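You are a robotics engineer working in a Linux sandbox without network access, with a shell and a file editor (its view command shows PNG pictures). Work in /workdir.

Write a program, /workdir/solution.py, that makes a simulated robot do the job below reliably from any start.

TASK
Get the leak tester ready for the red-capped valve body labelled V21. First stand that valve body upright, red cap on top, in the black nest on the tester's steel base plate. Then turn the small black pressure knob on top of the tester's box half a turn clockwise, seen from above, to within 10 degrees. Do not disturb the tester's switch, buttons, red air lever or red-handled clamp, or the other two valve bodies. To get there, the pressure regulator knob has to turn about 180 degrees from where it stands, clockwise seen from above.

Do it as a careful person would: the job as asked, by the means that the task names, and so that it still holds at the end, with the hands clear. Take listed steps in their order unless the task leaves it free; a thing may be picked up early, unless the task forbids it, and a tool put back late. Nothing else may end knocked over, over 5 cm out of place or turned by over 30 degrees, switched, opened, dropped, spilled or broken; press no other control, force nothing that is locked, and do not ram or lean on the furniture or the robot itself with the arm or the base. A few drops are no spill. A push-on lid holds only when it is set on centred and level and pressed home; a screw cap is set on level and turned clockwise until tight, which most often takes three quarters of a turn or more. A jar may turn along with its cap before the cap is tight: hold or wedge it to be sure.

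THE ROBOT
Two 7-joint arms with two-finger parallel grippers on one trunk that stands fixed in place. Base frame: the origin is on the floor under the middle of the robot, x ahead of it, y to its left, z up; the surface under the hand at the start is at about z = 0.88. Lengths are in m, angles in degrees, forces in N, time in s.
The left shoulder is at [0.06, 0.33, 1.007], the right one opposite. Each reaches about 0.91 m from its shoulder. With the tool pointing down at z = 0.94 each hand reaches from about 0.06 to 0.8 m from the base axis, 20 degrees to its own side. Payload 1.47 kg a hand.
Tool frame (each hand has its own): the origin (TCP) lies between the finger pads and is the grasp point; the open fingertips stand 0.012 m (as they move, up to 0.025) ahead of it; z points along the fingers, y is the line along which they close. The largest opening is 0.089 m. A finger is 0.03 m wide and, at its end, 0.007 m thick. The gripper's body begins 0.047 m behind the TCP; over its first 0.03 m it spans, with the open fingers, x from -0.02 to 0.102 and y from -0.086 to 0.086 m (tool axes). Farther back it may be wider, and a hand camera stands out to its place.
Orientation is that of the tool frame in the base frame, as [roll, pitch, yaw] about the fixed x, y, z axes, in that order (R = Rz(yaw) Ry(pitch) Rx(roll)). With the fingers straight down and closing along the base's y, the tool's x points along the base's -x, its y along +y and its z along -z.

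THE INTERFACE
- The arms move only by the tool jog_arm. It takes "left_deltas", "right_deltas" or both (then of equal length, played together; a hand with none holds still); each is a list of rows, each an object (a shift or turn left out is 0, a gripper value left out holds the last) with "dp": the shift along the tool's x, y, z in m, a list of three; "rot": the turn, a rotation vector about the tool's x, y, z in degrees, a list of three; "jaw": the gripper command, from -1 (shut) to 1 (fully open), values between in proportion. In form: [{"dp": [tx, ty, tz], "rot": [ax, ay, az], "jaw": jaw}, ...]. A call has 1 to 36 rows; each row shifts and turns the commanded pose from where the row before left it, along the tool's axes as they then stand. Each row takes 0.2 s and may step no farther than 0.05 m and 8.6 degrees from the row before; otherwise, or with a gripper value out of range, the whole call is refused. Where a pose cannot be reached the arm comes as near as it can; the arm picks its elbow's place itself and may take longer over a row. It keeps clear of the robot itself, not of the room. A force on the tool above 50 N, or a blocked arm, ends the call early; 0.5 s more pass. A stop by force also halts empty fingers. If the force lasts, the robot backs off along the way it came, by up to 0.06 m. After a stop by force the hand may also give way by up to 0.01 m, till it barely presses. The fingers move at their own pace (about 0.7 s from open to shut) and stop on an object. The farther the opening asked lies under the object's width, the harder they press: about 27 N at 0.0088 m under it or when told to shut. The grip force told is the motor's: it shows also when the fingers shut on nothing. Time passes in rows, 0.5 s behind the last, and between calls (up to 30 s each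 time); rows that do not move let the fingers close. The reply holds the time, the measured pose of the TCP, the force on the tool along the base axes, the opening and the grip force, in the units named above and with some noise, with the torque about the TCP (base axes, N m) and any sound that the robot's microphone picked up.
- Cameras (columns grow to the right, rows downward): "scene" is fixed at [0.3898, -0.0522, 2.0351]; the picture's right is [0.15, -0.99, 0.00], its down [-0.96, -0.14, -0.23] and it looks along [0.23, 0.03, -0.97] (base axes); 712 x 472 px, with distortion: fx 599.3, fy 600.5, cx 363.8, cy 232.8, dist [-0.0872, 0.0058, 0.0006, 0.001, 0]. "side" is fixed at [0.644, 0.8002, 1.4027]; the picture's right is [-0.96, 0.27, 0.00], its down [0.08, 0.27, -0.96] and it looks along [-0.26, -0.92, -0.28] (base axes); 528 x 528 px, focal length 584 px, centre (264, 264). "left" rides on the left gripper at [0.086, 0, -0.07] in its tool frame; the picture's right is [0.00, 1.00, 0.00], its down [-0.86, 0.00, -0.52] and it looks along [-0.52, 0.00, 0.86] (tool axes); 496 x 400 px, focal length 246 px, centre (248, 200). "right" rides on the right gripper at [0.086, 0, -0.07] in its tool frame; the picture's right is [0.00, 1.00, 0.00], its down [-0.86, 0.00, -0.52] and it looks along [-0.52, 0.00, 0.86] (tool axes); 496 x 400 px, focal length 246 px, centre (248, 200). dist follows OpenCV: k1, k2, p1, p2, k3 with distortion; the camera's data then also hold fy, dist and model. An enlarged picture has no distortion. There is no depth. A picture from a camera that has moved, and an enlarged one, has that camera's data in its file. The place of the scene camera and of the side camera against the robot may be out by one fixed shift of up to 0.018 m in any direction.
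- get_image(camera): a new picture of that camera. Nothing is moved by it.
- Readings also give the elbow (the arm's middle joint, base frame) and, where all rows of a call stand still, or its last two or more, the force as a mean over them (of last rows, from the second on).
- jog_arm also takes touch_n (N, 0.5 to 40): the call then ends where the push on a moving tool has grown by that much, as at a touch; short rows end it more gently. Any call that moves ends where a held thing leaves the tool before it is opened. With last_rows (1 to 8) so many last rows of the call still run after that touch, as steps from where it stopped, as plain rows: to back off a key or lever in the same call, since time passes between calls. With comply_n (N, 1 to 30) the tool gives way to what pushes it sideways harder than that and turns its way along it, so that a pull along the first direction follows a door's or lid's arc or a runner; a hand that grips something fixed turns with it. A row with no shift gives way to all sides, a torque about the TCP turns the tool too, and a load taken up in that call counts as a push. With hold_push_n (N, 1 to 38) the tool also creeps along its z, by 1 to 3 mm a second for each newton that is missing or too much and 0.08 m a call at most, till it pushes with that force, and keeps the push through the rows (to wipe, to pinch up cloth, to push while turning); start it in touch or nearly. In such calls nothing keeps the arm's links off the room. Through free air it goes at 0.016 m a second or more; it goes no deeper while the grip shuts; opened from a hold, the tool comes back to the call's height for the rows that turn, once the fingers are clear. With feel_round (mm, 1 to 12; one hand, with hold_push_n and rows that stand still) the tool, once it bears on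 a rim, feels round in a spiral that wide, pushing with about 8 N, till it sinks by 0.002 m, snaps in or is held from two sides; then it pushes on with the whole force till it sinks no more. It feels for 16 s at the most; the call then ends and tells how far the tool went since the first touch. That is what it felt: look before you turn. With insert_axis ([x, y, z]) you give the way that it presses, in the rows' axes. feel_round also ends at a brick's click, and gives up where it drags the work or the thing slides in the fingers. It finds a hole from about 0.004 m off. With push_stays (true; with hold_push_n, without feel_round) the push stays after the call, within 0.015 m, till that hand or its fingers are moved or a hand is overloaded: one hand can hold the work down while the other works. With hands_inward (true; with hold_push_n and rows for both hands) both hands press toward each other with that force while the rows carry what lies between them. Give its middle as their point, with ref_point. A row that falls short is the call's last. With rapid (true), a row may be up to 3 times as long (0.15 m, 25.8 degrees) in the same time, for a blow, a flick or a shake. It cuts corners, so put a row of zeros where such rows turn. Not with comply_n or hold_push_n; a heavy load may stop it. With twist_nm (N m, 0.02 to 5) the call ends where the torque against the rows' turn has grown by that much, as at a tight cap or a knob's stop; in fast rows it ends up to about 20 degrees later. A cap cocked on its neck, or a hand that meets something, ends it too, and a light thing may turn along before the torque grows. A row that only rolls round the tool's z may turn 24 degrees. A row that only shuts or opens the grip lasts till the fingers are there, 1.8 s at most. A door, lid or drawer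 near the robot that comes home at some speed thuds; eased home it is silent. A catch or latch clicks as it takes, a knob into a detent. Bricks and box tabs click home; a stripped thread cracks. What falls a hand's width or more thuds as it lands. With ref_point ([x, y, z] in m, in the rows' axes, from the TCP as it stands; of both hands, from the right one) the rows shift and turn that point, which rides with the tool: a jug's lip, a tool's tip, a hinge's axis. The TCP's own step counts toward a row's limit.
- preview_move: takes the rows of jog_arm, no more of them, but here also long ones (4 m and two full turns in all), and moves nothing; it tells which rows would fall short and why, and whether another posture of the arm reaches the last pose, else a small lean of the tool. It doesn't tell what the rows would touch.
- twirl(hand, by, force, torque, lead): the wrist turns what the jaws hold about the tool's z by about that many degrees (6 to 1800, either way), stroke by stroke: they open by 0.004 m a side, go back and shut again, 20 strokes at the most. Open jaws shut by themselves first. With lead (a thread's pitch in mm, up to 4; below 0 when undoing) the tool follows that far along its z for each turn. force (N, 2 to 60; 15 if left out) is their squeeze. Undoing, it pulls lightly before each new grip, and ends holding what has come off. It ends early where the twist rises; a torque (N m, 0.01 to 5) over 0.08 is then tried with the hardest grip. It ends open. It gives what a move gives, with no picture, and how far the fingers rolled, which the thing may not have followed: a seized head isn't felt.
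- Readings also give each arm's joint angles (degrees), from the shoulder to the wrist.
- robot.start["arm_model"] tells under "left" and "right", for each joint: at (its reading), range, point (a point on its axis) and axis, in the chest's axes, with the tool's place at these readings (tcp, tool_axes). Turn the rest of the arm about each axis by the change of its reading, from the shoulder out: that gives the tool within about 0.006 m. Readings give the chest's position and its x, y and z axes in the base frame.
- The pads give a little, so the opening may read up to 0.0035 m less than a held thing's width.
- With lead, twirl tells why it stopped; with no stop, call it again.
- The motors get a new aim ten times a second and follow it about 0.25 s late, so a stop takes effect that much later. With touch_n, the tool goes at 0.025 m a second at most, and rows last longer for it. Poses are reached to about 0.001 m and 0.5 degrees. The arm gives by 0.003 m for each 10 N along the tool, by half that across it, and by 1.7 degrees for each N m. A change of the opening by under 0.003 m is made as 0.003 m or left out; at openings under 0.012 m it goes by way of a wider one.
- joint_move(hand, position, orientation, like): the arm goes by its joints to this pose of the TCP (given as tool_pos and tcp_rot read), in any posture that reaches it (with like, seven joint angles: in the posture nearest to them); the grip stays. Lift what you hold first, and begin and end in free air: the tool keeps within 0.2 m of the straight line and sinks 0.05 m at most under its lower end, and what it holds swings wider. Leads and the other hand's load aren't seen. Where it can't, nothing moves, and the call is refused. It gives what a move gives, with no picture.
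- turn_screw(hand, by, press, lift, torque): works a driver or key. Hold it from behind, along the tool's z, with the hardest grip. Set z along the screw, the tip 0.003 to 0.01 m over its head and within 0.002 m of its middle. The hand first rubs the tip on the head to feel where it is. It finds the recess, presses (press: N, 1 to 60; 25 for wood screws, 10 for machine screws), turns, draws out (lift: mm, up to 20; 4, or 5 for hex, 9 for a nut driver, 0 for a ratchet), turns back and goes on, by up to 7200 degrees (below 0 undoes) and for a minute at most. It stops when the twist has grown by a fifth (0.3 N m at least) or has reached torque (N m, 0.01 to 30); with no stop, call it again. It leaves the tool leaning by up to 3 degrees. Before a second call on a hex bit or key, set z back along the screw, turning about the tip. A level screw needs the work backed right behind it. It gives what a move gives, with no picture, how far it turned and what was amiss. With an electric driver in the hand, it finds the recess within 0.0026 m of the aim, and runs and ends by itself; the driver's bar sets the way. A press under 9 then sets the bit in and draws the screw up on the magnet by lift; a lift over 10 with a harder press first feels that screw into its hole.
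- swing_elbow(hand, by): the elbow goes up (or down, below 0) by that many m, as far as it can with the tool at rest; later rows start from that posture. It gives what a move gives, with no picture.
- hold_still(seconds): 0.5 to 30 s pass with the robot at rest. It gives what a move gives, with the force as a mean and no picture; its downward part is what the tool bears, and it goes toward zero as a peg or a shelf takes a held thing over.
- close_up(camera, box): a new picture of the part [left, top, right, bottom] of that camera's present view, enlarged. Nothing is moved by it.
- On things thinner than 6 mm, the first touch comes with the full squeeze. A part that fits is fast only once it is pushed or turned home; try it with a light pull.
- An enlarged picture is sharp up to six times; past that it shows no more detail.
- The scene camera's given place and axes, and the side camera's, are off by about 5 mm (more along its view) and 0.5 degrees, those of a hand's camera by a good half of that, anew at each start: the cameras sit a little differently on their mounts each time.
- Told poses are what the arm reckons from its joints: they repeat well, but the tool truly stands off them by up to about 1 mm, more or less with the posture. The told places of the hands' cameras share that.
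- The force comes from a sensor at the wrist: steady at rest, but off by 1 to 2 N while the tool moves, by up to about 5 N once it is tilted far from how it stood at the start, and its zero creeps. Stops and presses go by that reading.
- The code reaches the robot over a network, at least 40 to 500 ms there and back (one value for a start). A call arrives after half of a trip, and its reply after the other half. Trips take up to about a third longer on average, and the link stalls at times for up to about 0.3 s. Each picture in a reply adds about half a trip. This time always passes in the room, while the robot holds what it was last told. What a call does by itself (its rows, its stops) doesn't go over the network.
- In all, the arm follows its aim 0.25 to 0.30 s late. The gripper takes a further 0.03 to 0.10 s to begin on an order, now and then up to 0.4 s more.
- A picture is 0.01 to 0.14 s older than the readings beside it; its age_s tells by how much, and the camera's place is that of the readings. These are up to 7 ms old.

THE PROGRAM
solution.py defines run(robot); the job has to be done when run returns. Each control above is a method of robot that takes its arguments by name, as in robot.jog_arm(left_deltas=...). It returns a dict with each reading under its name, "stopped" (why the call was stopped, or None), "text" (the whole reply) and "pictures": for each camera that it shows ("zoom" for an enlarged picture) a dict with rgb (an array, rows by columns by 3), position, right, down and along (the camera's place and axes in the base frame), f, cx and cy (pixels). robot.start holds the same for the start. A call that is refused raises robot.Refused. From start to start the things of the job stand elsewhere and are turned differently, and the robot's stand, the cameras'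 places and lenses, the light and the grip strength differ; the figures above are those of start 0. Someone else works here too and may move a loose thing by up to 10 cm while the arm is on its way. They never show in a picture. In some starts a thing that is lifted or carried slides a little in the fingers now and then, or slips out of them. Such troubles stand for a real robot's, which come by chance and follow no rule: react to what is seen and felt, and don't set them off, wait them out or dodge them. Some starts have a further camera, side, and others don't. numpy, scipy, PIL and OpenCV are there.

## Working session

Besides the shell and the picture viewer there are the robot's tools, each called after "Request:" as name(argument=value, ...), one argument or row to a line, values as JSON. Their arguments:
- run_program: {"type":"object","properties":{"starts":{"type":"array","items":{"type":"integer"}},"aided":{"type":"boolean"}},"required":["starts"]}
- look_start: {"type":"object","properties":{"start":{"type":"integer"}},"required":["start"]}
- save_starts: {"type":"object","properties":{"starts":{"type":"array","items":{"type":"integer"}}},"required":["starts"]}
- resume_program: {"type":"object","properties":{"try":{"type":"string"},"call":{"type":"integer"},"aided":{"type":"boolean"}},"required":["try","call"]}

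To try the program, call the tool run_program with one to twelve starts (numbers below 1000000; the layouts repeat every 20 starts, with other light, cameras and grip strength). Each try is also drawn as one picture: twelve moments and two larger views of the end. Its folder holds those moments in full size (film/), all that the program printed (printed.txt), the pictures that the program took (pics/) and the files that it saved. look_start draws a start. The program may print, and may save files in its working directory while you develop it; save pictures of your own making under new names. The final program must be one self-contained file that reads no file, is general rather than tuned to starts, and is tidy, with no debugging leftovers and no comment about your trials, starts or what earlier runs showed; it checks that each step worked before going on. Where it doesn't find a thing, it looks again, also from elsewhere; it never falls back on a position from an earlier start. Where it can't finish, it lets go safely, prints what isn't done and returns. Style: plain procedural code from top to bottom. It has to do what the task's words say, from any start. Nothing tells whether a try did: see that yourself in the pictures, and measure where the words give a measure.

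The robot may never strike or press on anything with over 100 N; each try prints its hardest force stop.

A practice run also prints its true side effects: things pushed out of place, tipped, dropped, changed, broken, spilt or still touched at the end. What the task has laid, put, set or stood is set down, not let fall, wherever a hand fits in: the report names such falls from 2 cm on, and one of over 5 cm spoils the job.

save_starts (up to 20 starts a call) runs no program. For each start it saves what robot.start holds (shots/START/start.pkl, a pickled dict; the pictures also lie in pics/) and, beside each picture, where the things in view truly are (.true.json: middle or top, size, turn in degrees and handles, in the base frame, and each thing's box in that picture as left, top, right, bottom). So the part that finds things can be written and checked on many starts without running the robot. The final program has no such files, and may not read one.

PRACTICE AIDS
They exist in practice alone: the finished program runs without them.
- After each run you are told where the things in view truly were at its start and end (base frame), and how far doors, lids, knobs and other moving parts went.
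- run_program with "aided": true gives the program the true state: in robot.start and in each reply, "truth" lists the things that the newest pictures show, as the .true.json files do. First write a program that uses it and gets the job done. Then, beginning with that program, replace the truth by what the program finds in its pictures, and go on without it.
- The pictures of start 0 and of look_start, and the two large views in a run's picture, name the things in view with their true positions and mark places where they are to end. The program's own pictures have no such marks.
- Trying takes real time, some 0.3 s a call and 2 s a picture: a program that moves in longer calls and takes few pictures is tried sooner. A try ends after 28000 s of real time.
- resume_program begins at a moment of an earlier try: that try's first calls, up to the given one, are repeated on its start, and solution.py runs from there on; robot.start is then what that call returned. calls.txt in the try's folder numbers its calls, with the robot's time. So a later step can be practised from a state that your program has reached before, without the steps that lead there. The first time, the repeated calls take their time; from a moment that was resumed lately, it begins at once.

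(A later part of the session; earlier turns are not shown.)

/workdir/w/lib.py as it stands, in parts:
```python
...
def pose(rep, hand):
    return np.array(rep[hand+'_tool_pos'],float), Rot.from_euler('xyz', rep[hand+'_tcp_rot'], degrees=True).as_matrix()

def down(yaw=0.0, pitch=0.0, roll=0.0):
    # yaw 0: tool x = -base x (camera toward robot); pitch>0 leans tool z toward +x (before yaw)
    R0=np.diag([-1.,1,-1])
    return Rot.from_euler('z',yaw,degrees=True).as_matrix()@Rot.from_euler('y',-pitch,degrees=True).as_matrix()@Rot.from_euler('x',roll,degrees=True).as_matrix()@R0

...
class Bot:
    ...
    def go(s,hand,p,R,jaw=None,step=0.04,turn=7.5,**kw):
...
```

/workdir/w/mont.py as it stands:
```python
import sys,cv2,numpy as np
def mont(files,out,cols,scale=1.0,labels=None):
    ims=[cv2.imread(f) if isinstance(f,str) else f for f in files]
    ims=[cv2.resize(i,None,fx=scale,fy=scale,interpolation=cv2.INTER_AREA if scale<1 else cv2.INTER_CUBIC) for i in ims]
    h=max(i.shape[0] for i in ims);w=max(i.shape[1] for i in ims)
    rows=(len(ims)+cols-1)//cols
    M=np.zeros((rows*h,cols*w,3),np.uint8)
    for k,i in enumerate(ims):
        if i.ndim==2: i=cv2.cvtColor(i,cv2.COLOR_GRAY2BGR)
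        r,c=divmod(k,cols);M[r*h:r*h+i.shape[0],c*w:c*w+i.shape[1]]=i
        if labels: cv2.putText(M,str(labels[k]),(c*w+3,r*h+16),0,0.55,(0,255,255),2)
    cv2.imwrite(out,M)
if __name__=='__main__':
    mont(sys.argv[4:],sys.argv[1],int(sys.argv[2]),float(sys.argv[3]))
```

View /workdir/w/m.png

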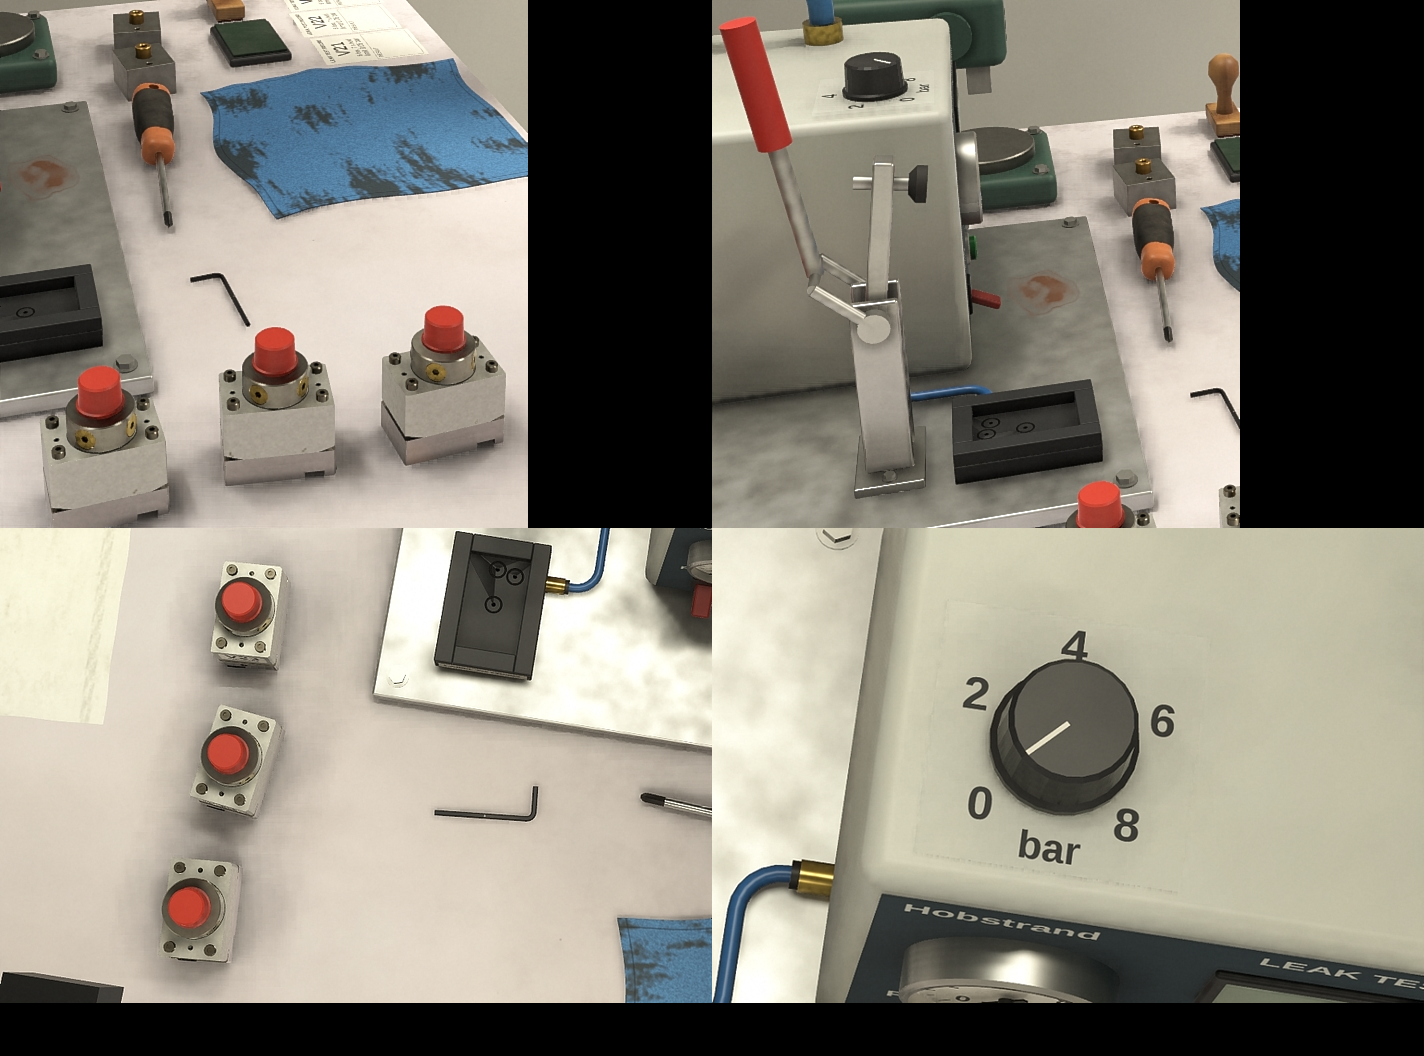

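View /workdir/runs/002_start0/film.png

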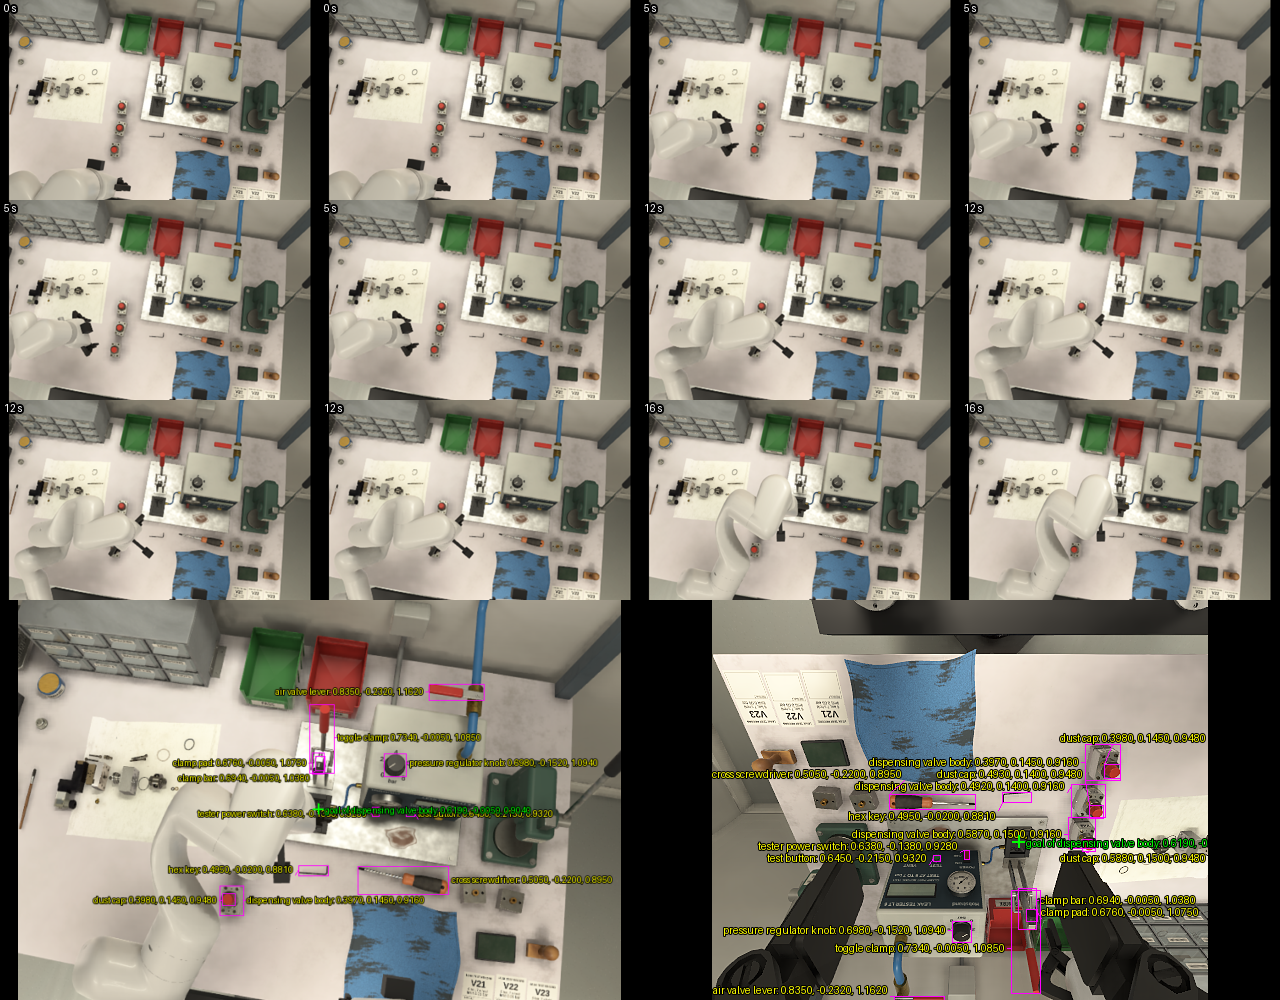

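```bash
cd /workdir; P=runs/002_start0/pics; python3 w/mont.py w/m.png 3 1 $P/006_left.png $P/007_zoom.png $P/010_left.png $P/011_zoom.png $P/013_left.png $P/014_zoom.png $P/018_left.png $P/019_zoom.png $P/023_zoom.png
```

```text
(no output)
```

View /workdir/w/m.png

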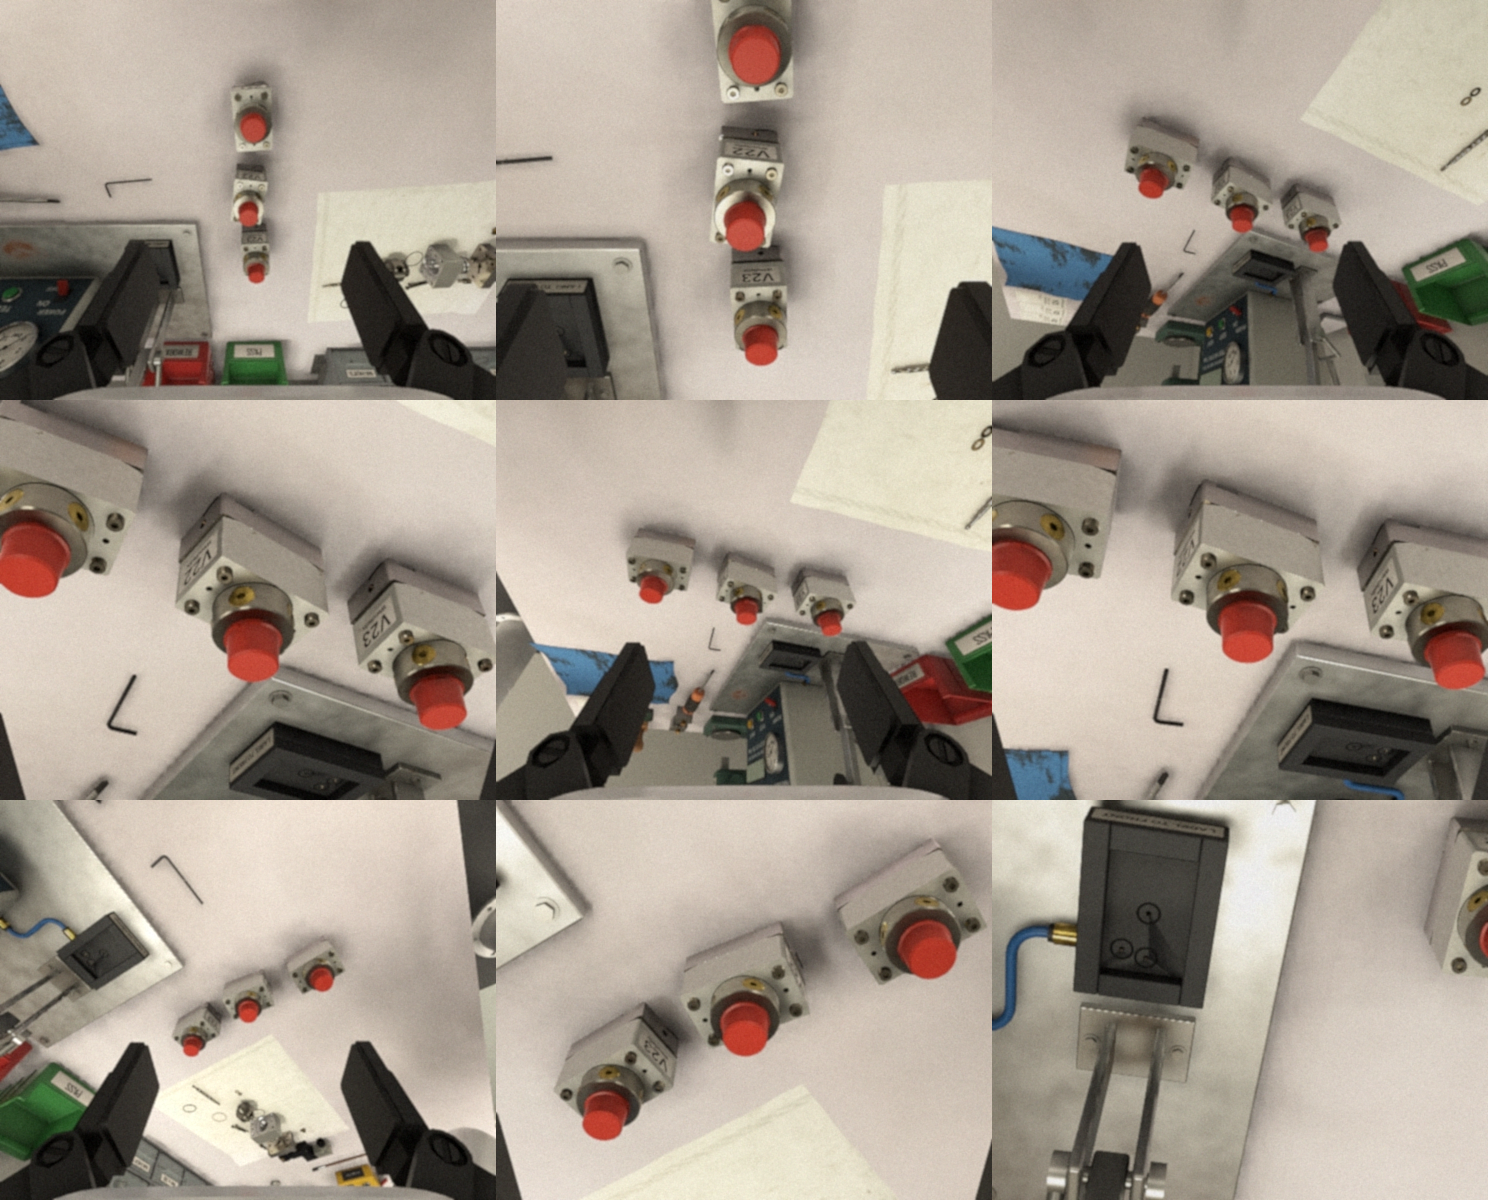

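```bash
cd /workdir; cat > w/kin.py <<'E'
import sys; sys.path.insert(0,'w')
from lib import *
from scipy.optimize import least_squares
S=pickle.load(open('shots/0/start.pkl','rb'))
def fk(hand,q,pts=False):
    m=S['arm_model'][hand]
    R=np.eye(3);t=np.zeros(3);P=[]
    for p,a,q0,qi in zip(m['point'],m['axis'],m['at'],q):
        p=np.array(p);a=np.array(a)/np.linalg.norm(a)
        P.append(R@p+t+[0,0,1.007])
        r=Rot.from_rotvec(a*np.radians(qi-q0)).as_matrix()
        t=t+R@(p-r@p);R=R@r
    out=(R@m['tcp']+t+[0,0,1.007], R@np.array(m['tool_axes']).T)
    return out+(P,) if pts else out
def ik(hand,p,R,q0):
    m=S['arm_model'][hand];lo,hi=np.array(m['range']).T
    def f(q):
        a,B=fk(hand,q)
        return np.r_[(a-p)*1000,np.degrees(Rot.from_matrix(B@R.T).as_rotvec())*3,(q-q0)*0.003]
    r=least_squares(f,np.clip(q0,lo+3,hi-3),bounds=(lo+2,hi-2))
    return r.x,np.linalg.norm(r.fun[:6])
if __name__=='__main__':
    np.set_printoptions(precision=0,suppress=True)
    q0=np.array([20,10,0,90,0,90,-150.])
    for p in ([.719,-.005,.95],[.719,-.005,1.0],[.669,-.055,1.0],[.554,.23,.93],[.554,.33,.93],[.325,.095,.93],[.225,.095,.93],[.325,.195,.93],[.70,.114,.93]):
        for pitch in (0,10,15,20,25,30):
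            q,e=ik('left',np.array(p),down(0,pitch),q0);print(p,pitch,q,round(e,1))
    q0=np.array([15,20,0,60,0,60,0.])
    F=np.diag([-1,-1,1.])
    for p in ([.798,-.152,1.108],[.748,-.102,1.108],[.698,-.202,1.108]):
        az=np.degrees(np.arctan2(p[1]+.33,p[0]-.06))
        for pitch in (30,40,45,50):
            print(p,pitch,[round(ik('right',np.array(p),down(az+d,pitch)@F,q0)[1],1) for d in (-90,-60,-45,-30,-15,0,15,30,45,60,90)], ik('right',np.array(p),down(az,pitch)@F,q0)[0], ik('right',np.array(p),down(az+30,pitch)@F,q0)[0])
E
python3 w/kin.py
```

```text
[0.719, -0.005, 0.95] 0 [  27.   64.    0.   23.   -0.   87. -153.] 22.8
[0.719, -0.005, 0.95] 10 [  29.   64.   -5.   23.   -0.   84. -152.] 0.7
[0.719, -0.005, 0.95] 15 [  30.   50.   -1.   50.   -7.   67. -149.] 0.0
[0.719, -0.005, 0.95] 20 [  31.   44.   -2.   62.  -10.   57. -146.] 0.0
[0.719, -0.005, 0.95] 25 [  32.   40.   -3.   70.  -14.   48. -143.] 0.0
[0.719, -0.005, 0.95] 30 [  33.   38.   -5.   77.  -18.   41. -138.] 0.0
[0.719, -0.005, 1.0] 0 [  27.   60.    0.   23.   -0.   88. -153.] 31.3
[0.719, -0.005, 1.0] 10 [  30.   60.   -5.   23.   -0.   85. -153.] 9.2
[0.719, -0.005, 1.0] 15 [  30.   54.   -2.   34.   -6.   78. -151.] 0.0
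[0.719, -0.005, 1.0] 20 [  31.   44.   -2.   53.   -9.   65. -148.] 0.0
[0.719, -0.005, 1.0] 25 [  32.   39.   -2.   64.  -13.   56. -145.] 0.0
[0.719, -0.005, 1.0] 30 [  33.   36.   -4.   72.  -17.   47. -141.] 0.0
[0.669, -0.055, 1.0] 0 [  32.   59.    0.   23.   -0.   92. -148.] 21.5
[0.669, -0.055, 1.0] 10 [  35.   60.   -6.   23.   -1.   89. -147.] 0.5
[0.669, -0.055, 1.0] 15 [  35.   45.   -1.   50.   -8.   73. -144.] 0.0
[0.669, -0.055, 1.0] 20 [  36.   39.   -1.   61.  -12.   63. -141.] 0.0
[0.669, -0.055, 1.0] 25 [  37.   35.   -2.   70.  -16.   55. -137.] 0.0
[0.669, -0.055, 1.0] 30 [  39.   32.   -3.   77.  -21.   48. -132.] 0.0
[0.554, 0.23, 0.93] 0 [  14.    9.   -3.  113.    1.   59. -169.] 0.0
[0.554, 0.23, 0.93] 10 [  16.    2.   -4.  124.   -3.   44. -166.] 0.0
[0.554, 0.23, 0.93] 15 [  16.   -0.   -4.  128.   -5.   37. -164.] 0.0
[0.554, 0.23, 0.93] 20 [  16.   -2.   -4.  133.   -9.   30. -161.] 0.0
[0.554, 0.23, 0.93] 25 [  16.   -4.   -4.  137.  -14.   23. -156.] 0.0
[0.554, 0.23, 0.93] 30 [  14.   -5.   -3.  141.  -22.   16. -149.] 0.0
[0.554, 0.33, 0.93] 0 [ -49.   10.   51.  115.   -9.   59. -173.] 0.0
[0.554, 0.33, 0.93] 10 [ -86.    7.   87.  126.  -10.   44. -173.] 0.0
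[0.554, 0.33, 0.93] 15 [  69.   -6.  -68.  131.  -10.   37. -173.] 0.0
[0.554, 0.33, 0.93] 20 [  48.   -7.  -48.  136.  -10.   29. -173.] 0.0
[0.554, 0.33, 0.93] 25 [  32.   -7.  -33.  140.  -10.   21. -173.] 0.0
[0.554, 0.33, 0.93] 30 [  21.   -8.  -22.  144.   -9.   13. -173.] 0.0
[0.325, 0.095, 0.93] 0 [  30.  -20.   11.  143.    4.   57. -142.] 0.0
[0.325, 0.095, 0.93] 10 [  31.  -26.   14.  150.   -1.   48. -136.] 0.0
[0.325, 0.095, 0.93] 15 [  30.  -29.   16.  153.   -4.   44. -132.] 0.0
[0.325, 0.095, 0.93] 20 [  30.  -31.   19.  156.   -8.   40. -128.] 0.0
[0.325, 0.095, 0.93] 25 [  29.  -34.   21.  159.  -11.   37. -123.] 0.0
[0.325, 0.095, 0.93] 30 [  27.  -36.   25.  162.  -15.   33. -118.] 0.0
[0.225, 0.095, 0.93] 0 [  37.  -37.   17.  154.   11.   62. -135.] 0.0
[0.225, 0.095, 0.93] 10 [  39.  -43.   21.  159.    7.   56. -128.] 0.0
[0.225, 0.095, 0.93] 15 [  40.  -45.   23.  161.    5.   54. -124.] 0.0
[0.225, 0.095, 0.93] 20 [  41.  -48.   26.  163.    2.   52. -120.] 0.0
[0.225, 0.095, 0.93] 25 [  42.  -50.   29.  165.   -1.   50. -116.] 0.0
[0.225, 0.095, 0.93] 30 [  43.  -52.   32.  167.   -4.   48. -111.] 0.0
[0.325, 0.195, 0.93] 0 [  25.  -33.    2.  153.    1.   60. -154.] 0.0
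[0.325, 0.195, 0.93] 10 [  26.  -41.    4.  160.   -3.   52. -149.] 0.0
[0.325, 0.195, 0.93] 15 [  26.  -45.    6.  164.   -5.   48. -147.] 0.0
[0.325, 0.195, 0.93] 20 [  26.  -49.    7.  168.   -7.   44. -144.] 0.0
[0.325, 0.195, 0.93] 25 [  26.  -53.    9.  171.   -9.   40. -140.] 0.0
[0.325, 0.195, 0.93] 30 [  26.  -57.   12.  175.  -12.   37. -137.] 0.0
[0.7, 0.114, 0.93] 0 [  18.   46.    1.   55.   -1.   78. -161.] 0.0
[0.7, 0.114, 0.93] 10 [  19.   36.    0.   76.   -4.   59. -158.] 0.0
[0.7, 0.114, 0.93] 15 [  20.   32.   -0.   84.   -6.   51. -156.] 0.0
[0.7, 0.114, 0.93] 20 [  21.   29.   -1.   90.   -9.   42. -154.] 0.0
[0.7, 0.114, 0.93] 25 [  22.   27.   -2.   96.  -13.   34. -150.] 0.0
[0.7, 0.114, 0.93] 30 [  24.   25.   -5.  101.  -18.   27. -145.] 0.0
[0.798, -0.152, 1.108] 30 [np.float64(62.9), np.float64(27.6), np.float64(12.8), np.float64(1.2), np.float64(0.0), np.float64(0.0), np.float64(0.0), np.float64(1.2), np.float64(12.8), np.float64(27.6), np.float64(62.9)] [14. 40. -0. 48.  0. 62. -0.] [  5.  55.  18.  23.   0.  77. -32.]
[0.798, -0.152, 1.108] 40 [np.float64(61.0), np.float64(15.5), np.float64(0.0), np.float64(0.0), np.float64(0.0), np.float64(0.0), np.float64(0.0), np.float64(0.0), np.float64(0.0), np.float64(15.5), np.float64(61.1)] [14. 30. -0. 71.  0. 39. -0.] [ -1.  36.  15.  60.  16.  52. -41.]
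[0.798, -0.152, 1.108] 45 [np.float64(59.9), np.float64(9.7), np.float64(0.0), np.float64(0.0), np.float64(0.0), np.float64(0.0), np.float64(0.0), np.float64(0.0), np.float64(0.0), np.float64(9.7), np.float64(59.9)] [14. 27. -0. 78.  0. 30. -0.] [ -3.  33.  17.  67.  21.  44. -46.]
[0.798, -0.152, 1.108] 50 [np.float64(58.7), np.float64(4.2), np.float64(0.0), np.float64(0.0), np.float64(0.0), np.float64(0.0), np.float64(0.0), np.float64(0.0), np.float64(0.0), np.float64(4.2), np.float64(58.7)] [14. 25. -0. 84.  0. 21. -0.] [ -6.  31.  21.  74.  27.  37. -52.]
[0.748, -0.102, 1.108] 30 [np.float64(45.9), np.float64(10.4), np.float64(0.0), np.float64(0.0), np.float64(0.0), np.float64(0.0), np.float64(0.0), np.float64(0.0), np.float64(0.0), np.float64(10.4), np.float64(45.9)] [18. 29.  1. 66. -1. 55.  0.] [  7.  35.  12.  57.  10.  64. -36.]
[0.748, -0.102, 1.108] 40 [np.float64(43.9), np.float64(0.0), np.float64(0.0), np.float64(0.0), np.float64(0.0), np.float64(0.0), np.float64(0.0), np.float64(0.0), np.float64(0.0), np.float64(0.0), np.float64(43.9)] [17. 22.  1. 83. -1. 35.  0.] [  2.  27.  15.  74.  20.  48. -44.]
[0.748, -0.102, 1.108] 45 [np.float64(42.7), np.float64(0.0), np.float64(0.0), np.float64(0.0), np.float64(0.0), np.float64(0.0), np.float64(0.0), np.float64(0.0), np.float64(0.0), np.float64(0.0), np.float64(42.8)] [17. 20.  1. 89. -1. 26.  1.] [  0.  25.  17.  80.  27.  41. -50.]
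[0.748, -0.102, 1.108] 50 [np.float64(41.5), np.float64(0.0), np.float64(0.0), np.float64(0.0), np.float64(0.0), np.float64(0.0), np.float64(0.0), np.float64(0.0), np.float64(0.0), np.float64(0.0), np.float64(41.5)] [17. 18.  1. 95. -1. 17.  1.] [ -2.  23.  19.  85.  34.  35. -57.]
[0.698, -0.202, 1.108] 30 [np.float64(10.0), np.float64(0.0), np.float64(0.0), np.float64(0.0), np.float64(0.0), np.float64(0.0), np.float64(0.0), np.float64(0.0), np.float64(0.0), np.float64(0.0), np.float64(10.0)] [13. 12. -2. 91.  1. 47. -0.] [  3.  15.   4.  85.  19.  56. -42.]
[0.698, -0.202, 1.108] 40 [np.float64(7.8), np.float64(0.0), np.float64(0.0), np.float64(0.0), np.float64(0.0), np.float64(0.0), np.float64(0.0), np.float64(0.0), np.float64(0.0), np.float64(0.0), np.float64(7.8)] [ 13.   7.  -2. 103.   0.  30.  -0.] [  3.  10.   3.  95.  31.  44. -52.]
[0.698, -0.202, 1.108] 45 [np.float64(6.5), np.float64(0.0), np.float64(0.0), np.float64(0.0), np.float64(0.0), np.float64(0.0), np.float64(0.0), np.float64(0.0), np.float64(0.0), np.float64(0.0), np.float64(6.5)] [ 13.   5.  -2. 109.   0.  21.  -0.] [  4.   9.   2. 100.  39.  40. -59.]
[0.698, -0.202, 1.108] 50 [np.float64(5.1), np.float64(0.0), np.float64(0.0), np.float64(0.0), np.float64(0.0), np.float64(0.0), np.float64(0.0), np.float64(0.0), np.float64(0.0), np.float64(0.0), np.float64(5.1)] [ 13.   4.  -2. 113.   0.  13.  -0.] [  4.   7.   2. 103.  49.  36. -68.]
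```

```bash
cd /workdir; cat w/lib.py > solution.py; cat >> solution.py <<'E'
LOG=[]
def run(robot):
    try: job(robot)
    finally: pickle.dump(LOG,open('log.pkl','wb'))
def job(robot):
    b=Bot(robot)
    def snap(tag,cam,box=None):
        r=robot.get_image(camera=cam) if box is None else robot.close_up(camera=cam,box=box)
        LOG.append((tag,b.rep,r)); return r
    def Rz(a): return Rot.from_euler('z',a,degrees=True).as_matrix()
    T=robot.start['truth']
    LOG.append(('start',robot.start,robot.start))
    V=sorted([(t['centre'],t['yaw']+90) for t in T if t['name']=='dispensing valve body'])
    nest=np.array([t['top'] for t in T if 'nest' in t['name']][0])
    knob=np.array([t['centre'] for t in T if 'knob' in t['name']][0])
    v,yaw=np.array(V[0][0]),V[0][1]
    def update(r):
        nonlocal v,yaw
        W=[(t['centre'],t['yaw']+90) for t in r['truth'] if t['name']=='dispensing valve body']
        W=[w for w in W if min(np.linalg.norm(np.array(w[0])-o[0]) for o in V[1:])>0.01]
        if W and np.linalg.norm(W[0][0]-v)>0.003:
            print('MOVED',v,W[0]); v,yaw=np.array(W[0][0]),W[0][1]; return True
    b.go('left',[0.42,0.08,1.17],down(0,0)); update(snap('survey','left'))
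    R=down(0,20)
    b.go('left',nest+[-0.06,0,0.13],R); snap('nest_hi','left')
    b.go('left',nest+[-0.02,0,0.07],R); snap('nest_lo','left'); snap('nest_lo_z','left',[148,100,348,262])
    b.go('left',nest+[-0.06,0,0.15],R)
    update(snap('scene','scene'))
    for k in range(3):
        R=down(yaw,20)
        b.go('left',[v[0]-0.04,v[1],1.05],R)
        if update(snap('v_hi','left')): continue
        snap('v_hi_z','left',[188,80,308,177])
        b.go('left',[v[0]-0.02,v[1],0.985],R)
        if update(snap('v_lo','left')): continue
        b.go('left',[v[0],v[1],0.925],R,step=0.02)
        if update(snap('v_at','left')): continue
        break
    b.rep=robot.jog_arm(left_deltas=[{'jaw':-1}]); print(b.rep['text'])
    snap('held0','left')
    b.go('left',[v[0],v[1],0.975],R,step=0.02); print(snap('held1','left').get('truth')[:2])
    R=down(0,20)
    b.go('left',[min(v[0],nest[0]-0.06),nest[1],0.975],R,step=0.02); snap('held2','left')
    b.go('left',[nest[0],nest[1],0.975],R,step=0.02); r=snap('held3','left'); print(r['truth'],b.rep['left_finger_gap'],b.rep['left_wrist_force'])
    b.go('left',[nest[0],nest[1],0.935],R,step=0.003,touch_n=5); print(b.rep['text']); print(snap('placed','left')['truth'])
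    b.rep=robot.jog_arm(left_deltas=[{'jaw':0.3}]); snap('open','left')
    p,_=pose(b.rep,'left')
    b.go('left',p+[-0.02,0,0.07],R); snap('after','left')
    b.go('left',[0.4,0.25,1.15],down(0,10),jaw=1)
    F=np.diag([-1,-1,1.])
    az=np.degrees(np.arctan2(knob[1]+.33,knob[0]-.06))
    print(robot.preview_move(right_deltas=[{'rot':[0,0,-90]},{'rot':[0,0,-89]}])['text'])
    b.go('right',[0.42,-0.25,1.25],down(90,0),turn=8)
    b.go('right',[0.50,-0.25,1.23],down(az,20)@F,turn=8); snap('k_far','right')
    R=down(az,38)@F
    k=np.array([knob[0],knob[1],1.110])
    b.go('right',k-R[:,2]*0.09,R); snap('k_hi','right')
    for s in range(4):
        R=down(az+22.5,38)@F
        b.go('right',k+[0,0,0.035],R,jaw=0.5);snap('k_lo','right')
        b.go('right',k,R,step=0.01)
        b.rep=robot.jog_arm(right_deltas=[{'jaw':-1}]); print(b.rep['right_finger_gap'],b.rep['right_wrist_force'],b.rep['right_moment'])
        snap('k_grip','right')
        b.go('right',k,down(az-22.5,38)@F,turn=5); print(b.rep['right_finger_gap'],b.rep['right_wrist_force'],b.rep['right_moment'])
        b.rep=robot.jog_arm(right_deltas=[{'jaw':0.5}])
        print([t['now'] for t in snap('k_open','right')['truth'] if 'knob' in t['name']])
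        b.go('right',k+[0,0,0.035],down(az-22.5,38)@F)
    b.go('right',k-R[:,2]*0.1,R); snap('k_end','right')
E
```

```text
(no output)
```

Request:
run_program(
  starts=[0],
  aided=true,
)

```text
start 0: the program ran to its end; ended at 59 s after 75 calls; force stops 0; side effects: none; picture: runs/003_start0/film.png
truly, at the start (base frame, m): dispensing valve body middle [0.397, 0.145, 0.916], turned -86.0 degrees; leak tester nest top [0.619, -0.005, 0.904], turned -90.0 degrees; pressure regulator knob middle [0.698, -0.152, 1.094], turned to 0.0 degrees (shut 0.0, open 270.0); dispensing valve body middle [0.492, 0.14, 0.916], turned -97.0 degrees; dispensing valve body middle [0.587, 0.15, 0.916], turned -87.0 degrees; dust cap middle [0.398, 0.145, 0.948], turned -86.0 degrees; dust cap middle [0.493, 0.14, 0.948], turned -97.0 degrees
truly, at the end (base frame, m): dispensing valve body middle [0.619, -0.006, 0.94], turned -90.0 degrees; leak tester nest top [0.619, -0.005, 0.904], turned -90.0 degrees; pressure regulator knob middle [0.698, -0.152, 1.094], turned to 0.0 degrees (shut 0.0, open 270.0); dispensing valve body middle [0.492, 0.14, 0.916], turned -97.0 degrees; dispensing valve body middle [0.587, 0.15, 0.916], turned -87.0 degrees; dust cap middle [0.493, 0.14, 0.948], turned -97.0 degrees; dust cap middle [0.588, 0.15, 0.948], turned -87.0 degrees; valve seat middle [0.638, 0.371, 0.898], turned -107.0 degrees; dust cap middle [0.62, -0.006, 0.973], turned -90.0 degrees; clamp pad middle [0.676, -0.005, 1.075], slid to -0.0 (shut 0.0, open 0.003); cross screwdriver middle [0.505, -0.22, 0.895], turned 86.0 degrees; blue rag middle [0.329, -0.243, 0.881], its own corners [[0.191, -0.126, 0.881], [0.207, -0.364, 0.881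], [0.45, -0.352, 0.881], [0.435, -0.114, 0.882]], 100% lying open; cylinder block middle [0.628, 0.44, 0.899], turned -80.0 degrees; thin o-ring middle [0.631, 0.41, 0.881], turned -90.0 degrees; press ram middle [0.63, -0.455, 1.043], slid to 0.0 (shut 0.0, open 0.026); bronze bush middle [0.495, -0.38, 0.912], slid to 0.0 (shut 0.0, open 0.01)
truly, parts that move: pressure regulator knob turns from 0 (shut) to 270 (open) degrees: 0 at the start, 0 to 0 on the way, 0 at the end; clamp pad slides from 0 (shut) to 3 (open) mm: -0 at the start, -0 to -0 on the way, -0 at the end; clamp bar turns from -3 (shut) to 90 (open) degrees: 82 at the start, 82 to 82 on the way, 82 at the end; toggle clamp turns from 0 (shut) to 95 (open) degrees: 95 at the start, 95 to 95 on the way, 95 at the end; tester power switch turns from -25 (shut) to 25 (open) degrees: -25 at the start, -25 to -25 on the way, -25 at the end; test button slides from 0 (shut) to 3 (open) mm: -0 at the start, -0 to -0 on the way, -0 at the end; vent button slides from 0 (shut) to 3 (open) mm: -0 at the start, -0 to -0 on the way, -0 at the end; press ram slides from 0 (shut) to 26 (open) mm: 0 at the start, 0 to 0 on the way, 0 at the end
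156.5, -62.1, -25.3, 69.4, -67.7, 155.8, -175.3]
go right [ 0.698 -0.152  1.145] err [-303.1  -80.7  119.2] 146.6 None [] [156.5, -62.1, -25.3, 69.4, -67.7, 155.8, -175.3]
go right [ 0.698 -0.152  1.11 ] err [-303.1  -80.7  154.2] 146.6 None [] [156.5, -62.1, -25.3, 69.4, -67.7, 155.8, -175.3]
0.0 [-0.3, 0.0, -0.8] [-0.02, -0.05, 0.0]
go right [ 0.698 -0.152  1.11 ] err [-303.3  -80.7  153.3] 104.4 None [] [156.4, -62.3, -25.3, 69.7, -67.6, 155.7, -175.5]
0.0 [-0.3, 0.1, -0.6] [-0.02, -0.04, 0.0]
[0.0]
go right [ 0.698 -0.152  1.145] err [-303.3  -80.7  118.3] 104.4 None [] [156.4, -62.3, -25.3, 69.7, -67.6, 155.7, -175.5]
go right [ 0.698 -0.152  1.145] err [-303.3  -80.7  118.3] 146.2 None [] [156.4, -62.3, -25.3, 69.7, -67.6, 155.7, -175.5]
go right [ 0.698 -0.152  1.11 ] err [-303.3  -80.7  153.3] 146.2 None [] [156.4, -62.3, -25.3, 69.7, -67.6, 155.7, -175.5]
0.0 [-0.2, 0.1, -0.6] [-0.03, -0.03, 0.0]
go right [ 0.698 -0.152  1.11 ] err [-303.3  -80.7  153.3] 104.4 None [] [156.4, -62.3, -25.3, 69.7, -67.6, 155.7, -175.5]
0.0 [-0.2, 0.0, -0.8] [-0.02, -0.02, 0.0]
[0.0]
go right [ 0.698 -0.152  1.145] err [-303.3  -80.7  118.3] 104.4 None [] [156.4, -62.3, -25.3, 69.7, -67.6, 155.7, -175.5]
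go right [ 0.698 -0.152  1.145] err [-303.3  -80.7  118.3] 146.2 None [] [156.4, -62.3, -25.3, 69.7, -67.6, 155.7, -175.5]
go right [ 0.698 -0.152  1.11 ] err [-303.3  -80.7  153.3] 146.2 None [] [156.4, -62.3, -25.3, 69.7, -67.6, 155.7, -175.5]
0.0 [-0.3, 0.1, -0.7] [-0.03, -0.03, 0.0]
go right [ 0.698 -0.152  1.11 ] err [-303.3  -80.7  153.3] 104.4 None [] [156.4, -62.3, -25.3, 69.7, -67.6, 155.7, -175.5]
0.0 [-0.3, 0.1, -0.7] [-0.03, -0.03, 0.0]
[0.0]
go right [ 0.698 -0.152  1.145] err [-303.3  -80.7  118.3] 104.4 None [] [156.4, -62.3, -25.3, 69.7, -67.6, 155.7, -175.5]
go right [ 0.698 -0.152  1.145] err [-303.3  -80.7  118.3] 146.2 None [] [156.4, -62.3, -25.3, 69.7, -67.6, 155.7, -175.5]
go right [ 0.698 -0.152  1.11 ] err [-303.3  -80.7  153.3] 146.2 None [] [156.4, -62.3, -25.3, 69.7, -67.6, 155.7, -175.5]
0.0 [-0.2, 0.1, -0.5] [-0.03, -0.03, 0.0]
go right [ 0.698 -0.152  1.11 ] err [-303.3  -80.7  153.3] 104.4 None [] [156.4, -62.3, -25.3, 69.7, -67.6, 155.7, -175.5]
0.0 [-0.2, 0.0, -0.6] [-0.02, -0.03, 0.0]
[0.0]
go right [ 0.698 -0.152  1.145] err [-303.3  -80.7  118.3] 104.4 None [] [156.4, -62.3, -25.3, 69.7, -67.6, 155.7, -175.5]
go right [ 0.65  -0.19   1.189] err [-254.8  -42.7   74.5] 146.2 None [] [156.4, -62.3, -25.3, 69.7, -67.6, 155.7, -175.5]
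```

```bash
cd /workdir; grep -v '^right_\|^chest\|^left_j\|^left_e' runs/003_start0/printed.txt | head -48 | cut -c1-330; python3 - <<'E'
import pickle,sys
sys.path.insert(0,'w')
from mont import mont
L=pickle.load(open('runs/003_start0/log.pkl','rb'))
L=[l for l in L if l[0] in 'survey nest_hi nest_lo nest_lo_z v_hi v_hi_z v_lo v_at held0 held3 placed after'.split()]
mont([list(l[2]['pictures'].values())[0]['rgb'][...,::-1].copy() for l in L],'w/m.png',3,1.0,[l[0] for l in L])
E
```

```text
go left [0.42 0.08 1.17] err [ 0.3  0.1 -0.2] 0.2 None [] [22.1, -4.4, 11.8, 88.2, 0.9, 96.1, -145.9]
go left [ 0.559 -0.005  1.034] err [-0.1  0.   1.2] 0.4 None [] [25.4, 11.8, 13.8, 96.9, -18.3, 56.7, -133.6]
go left [ 0.599 -0.005  0.974] err [-0.3 -0.5 -0.8] 0.3 None [] [24.4, 20.5, 12.5, 95.1, -20.7, 50.0, -132.9]
go left [ 0.559 -0.005  1.054] err [-0.2  0.3 -0.6] 0.2 None [] [24.8, 11.6, 14.7, 94.2, -17.7, 59.8, -134.1]
go left [0.357 0.145 1.05 ] err [0.7 1.  1.2] 0.7 None [] [26.4, -39.0, 10.3, 141.9, -6.9, 61.0, -138.8]
go left [0.377 0.145 0.985] err [-0.5  0.1 -0.2] 0.3 None [] [25.2, -33.2, 10.5, 149.1, -9.1, 48.5, -136.0]
go left [0.397 0.145 0.925] err [ 0.8 -0.2 -0.2] 0.3 None [] [22.6, -24.1, 10.6, 153.0, -12.8, 35.3, -133.3]
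t: 13.8
left_tool_pos: [0.3977, 0.1449, 0.925]
left_tcp_rot: [-179.7, 19.9, -175.7]
left_wrist_force: [0.3, 1.3, 0.2]
left_mean force: [0.71, 1.07, -0.26]
left_moment: [-0.12, 0.04, -0.01]
left_finger_gap: 0.038
left_finger_force: 27.2
left joints allow a turn about the tool's z of: [80.0, -360.0]
go left [0.397 0.145 0.975] err [ 0.1  0.2 -0.9] 0.2 None [] [24.4, -28.7, 9.3, 148.1, -10.9, 44.7, -136.0]
[{'name': 'dispensing valve body', 'centre': [0.397, 0.145, 0.964], 'size': [0.038, 0.061, 0.071], 'yaw': -86.0, 'tilt': 0, 'foot_top_z': [0.929, 1.0]}, {'name': 'leak tester nest', 'top': [0.619, -0.005, 0.904], 'size': [0.04, 0.063], 'yaw': -90.0}]
go left [ 0.397 -0.005  0.975] err [-0.3  0.  -0.5] 0.1 None [] [27.7, -8.4, 22.0, 129.0, -16.5, 46.8, -120.2]
go left [ 0.619 -0.005  0.975] err [-0.1 -0.6  0.6] 0.2 None [] [21.4, 24.0, 15.6, 90.2, -22.8, 51.8, -133.3]
[{'name': 'dispensing valve body', 'centre': [0.618, -0.006, 0.96], 'size': [0.038, 0.061, 0.071], 'yaw': -90.0, 'tilt': 4, 'foot_top_z': [0.922, 0.997]}, {'name': 'leak tester nest', 'top': [0.619, -0.005, 0.904], 'size': [0.04, 0.063], 'yaw': -90.0}, {'name': 'pressure regulator knob', 'centre': [0.698, -0.152, 1.094], 'handle
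go left [ 0.619 -0.005  0.935] err [ 0.1 -0.5 22. ] 0.1 stopped in row 9 (left hand): the force on the tool changed by as much as was asked; the commanded pose now lies on the row's line, as far along as the tool got [] [21.2, 25.0, 15.5, 91.8, -23.3, 49.5, -132.6]
t: 23.7
left_tool_pos: [0.6191, -0.0055, 0.957]
left_tcp_rot: [180.0, 19.9, -180.0]
left_wrist_force: [0.4, 0.5, -2.3]
left_moment: [-0.1, 0.12, 0.0]
left_finger_gap: 0.038
left_finger_force: 27.0
left joints allow a turn about the tool's z of: [50.0, -350.0]
stopped in row 9 (left hand): the force on the tool changed by as much as was asked; the commanded pose now lies on the row's line, as far along as the tool got
[{'name': 'dispensing valve body', 'centre': [0.618, -0.006, 0.941], 'size': [0.038, 0.061, 0.071], 'yaw': -90.0, 'tilt': 4, 'foot_top_z': [0.904, 0.979]}, {'name': 'leak tester nest', 'top': [0.619, -0.005, 0.904], 'size': [0.04, 0.063], 'yaw': -90.0}, {'name': 'pressure regulator knob', 'centre': [0.698, -0.152, 1.094], 'handl
go left [ 0.599 -0.006  1.027] err [-0.5  0.3  0. ] 0.1 None [] [20.9, 19.0, 17.4, 89.0, -20.4, 58.0, -134.7]
go left [0.4  0.25 1.15] err [-0.8 -1.3  0.5] 0.3 None [] [11.3, -31.1, 2.8, 118.0, -1.2, 83.2, -166.2]
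right hand would fall short: row 2 (row 2: the arm would meet the robot's body; short by 0.0 m and 85.0 degrees; another posture of the arm reaches the last pose)
go right [ 0.42 -0.25  1.25] err [-24.7  17.6  13.8] 16.5 None [] [156.6, -62.2, -25.3, 69.4, -67.8, 155.8, -175.3]
go right [ 0.5  -0.25  1.23] err [-105.1   17.3   34.2] 123.0 None [] [156.5, -62.1, -25.4, 69.4, -67.7, 155.8, -175.3]
go right [ 0.645 -0.167  1.181] err [-249.7  -65.8   83.3] 125.5 None [] [156.5, -62.1, -25.3, 69.4, -67.7, 155.8, -175.3]
go right [ 0.698 -0.152  1.145] err [-303.1  -80.7  119.2] 146.6 None [] [156.5, -62.1, -25.3, 69.4, -67.7, 155.8, -175.3]
go right [ 0.698 -0.152  1.11 ] err [-303.1  -80.7  154.2] 146.6 None [] [156.5, -62.1, -25.3, 69.4, -67.7, 155.8, -175.3]
0.0 [-0.3, 0.0, -0.8] [-0.02, -0.05, 0.0]
go right [ 0.698 -0.152  1.11 ] err [-303.3  -80.7  153.3] 104.4 None [] [156.4, -62.3, -25.3, 69.7, -67.6, 155.7, -175.5]
0.0 [-0.3, 0.1, -0.6] [-0.02, -0.04, 0.0]
[0.0]
go right [ 0.698 -0.152  1.145] err [-303.3  -80.7  118.3] 104.4 None [] [156.4, -62.3, -25.3, 69.7, -67.6, 155.7, -175.5]
go right [ 0.698 -0.152  1.145] err [-303.3  -80.7  118.3] 146.2 None [] [156.4, -62.3, -25.3, 69.7, -67.6, 155.7, -175.5]
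go right [ 0.698 -0.152  1.11 ] err [-303.3  -80.7  153.3] 146.2 None [] [156.4, -62.3, -25.3, 69.7, -67.6, 155.7, -175.5]
0.0 [-0.2, 0.1, -0.6] [-0.03, -0.03, 0.0]
```

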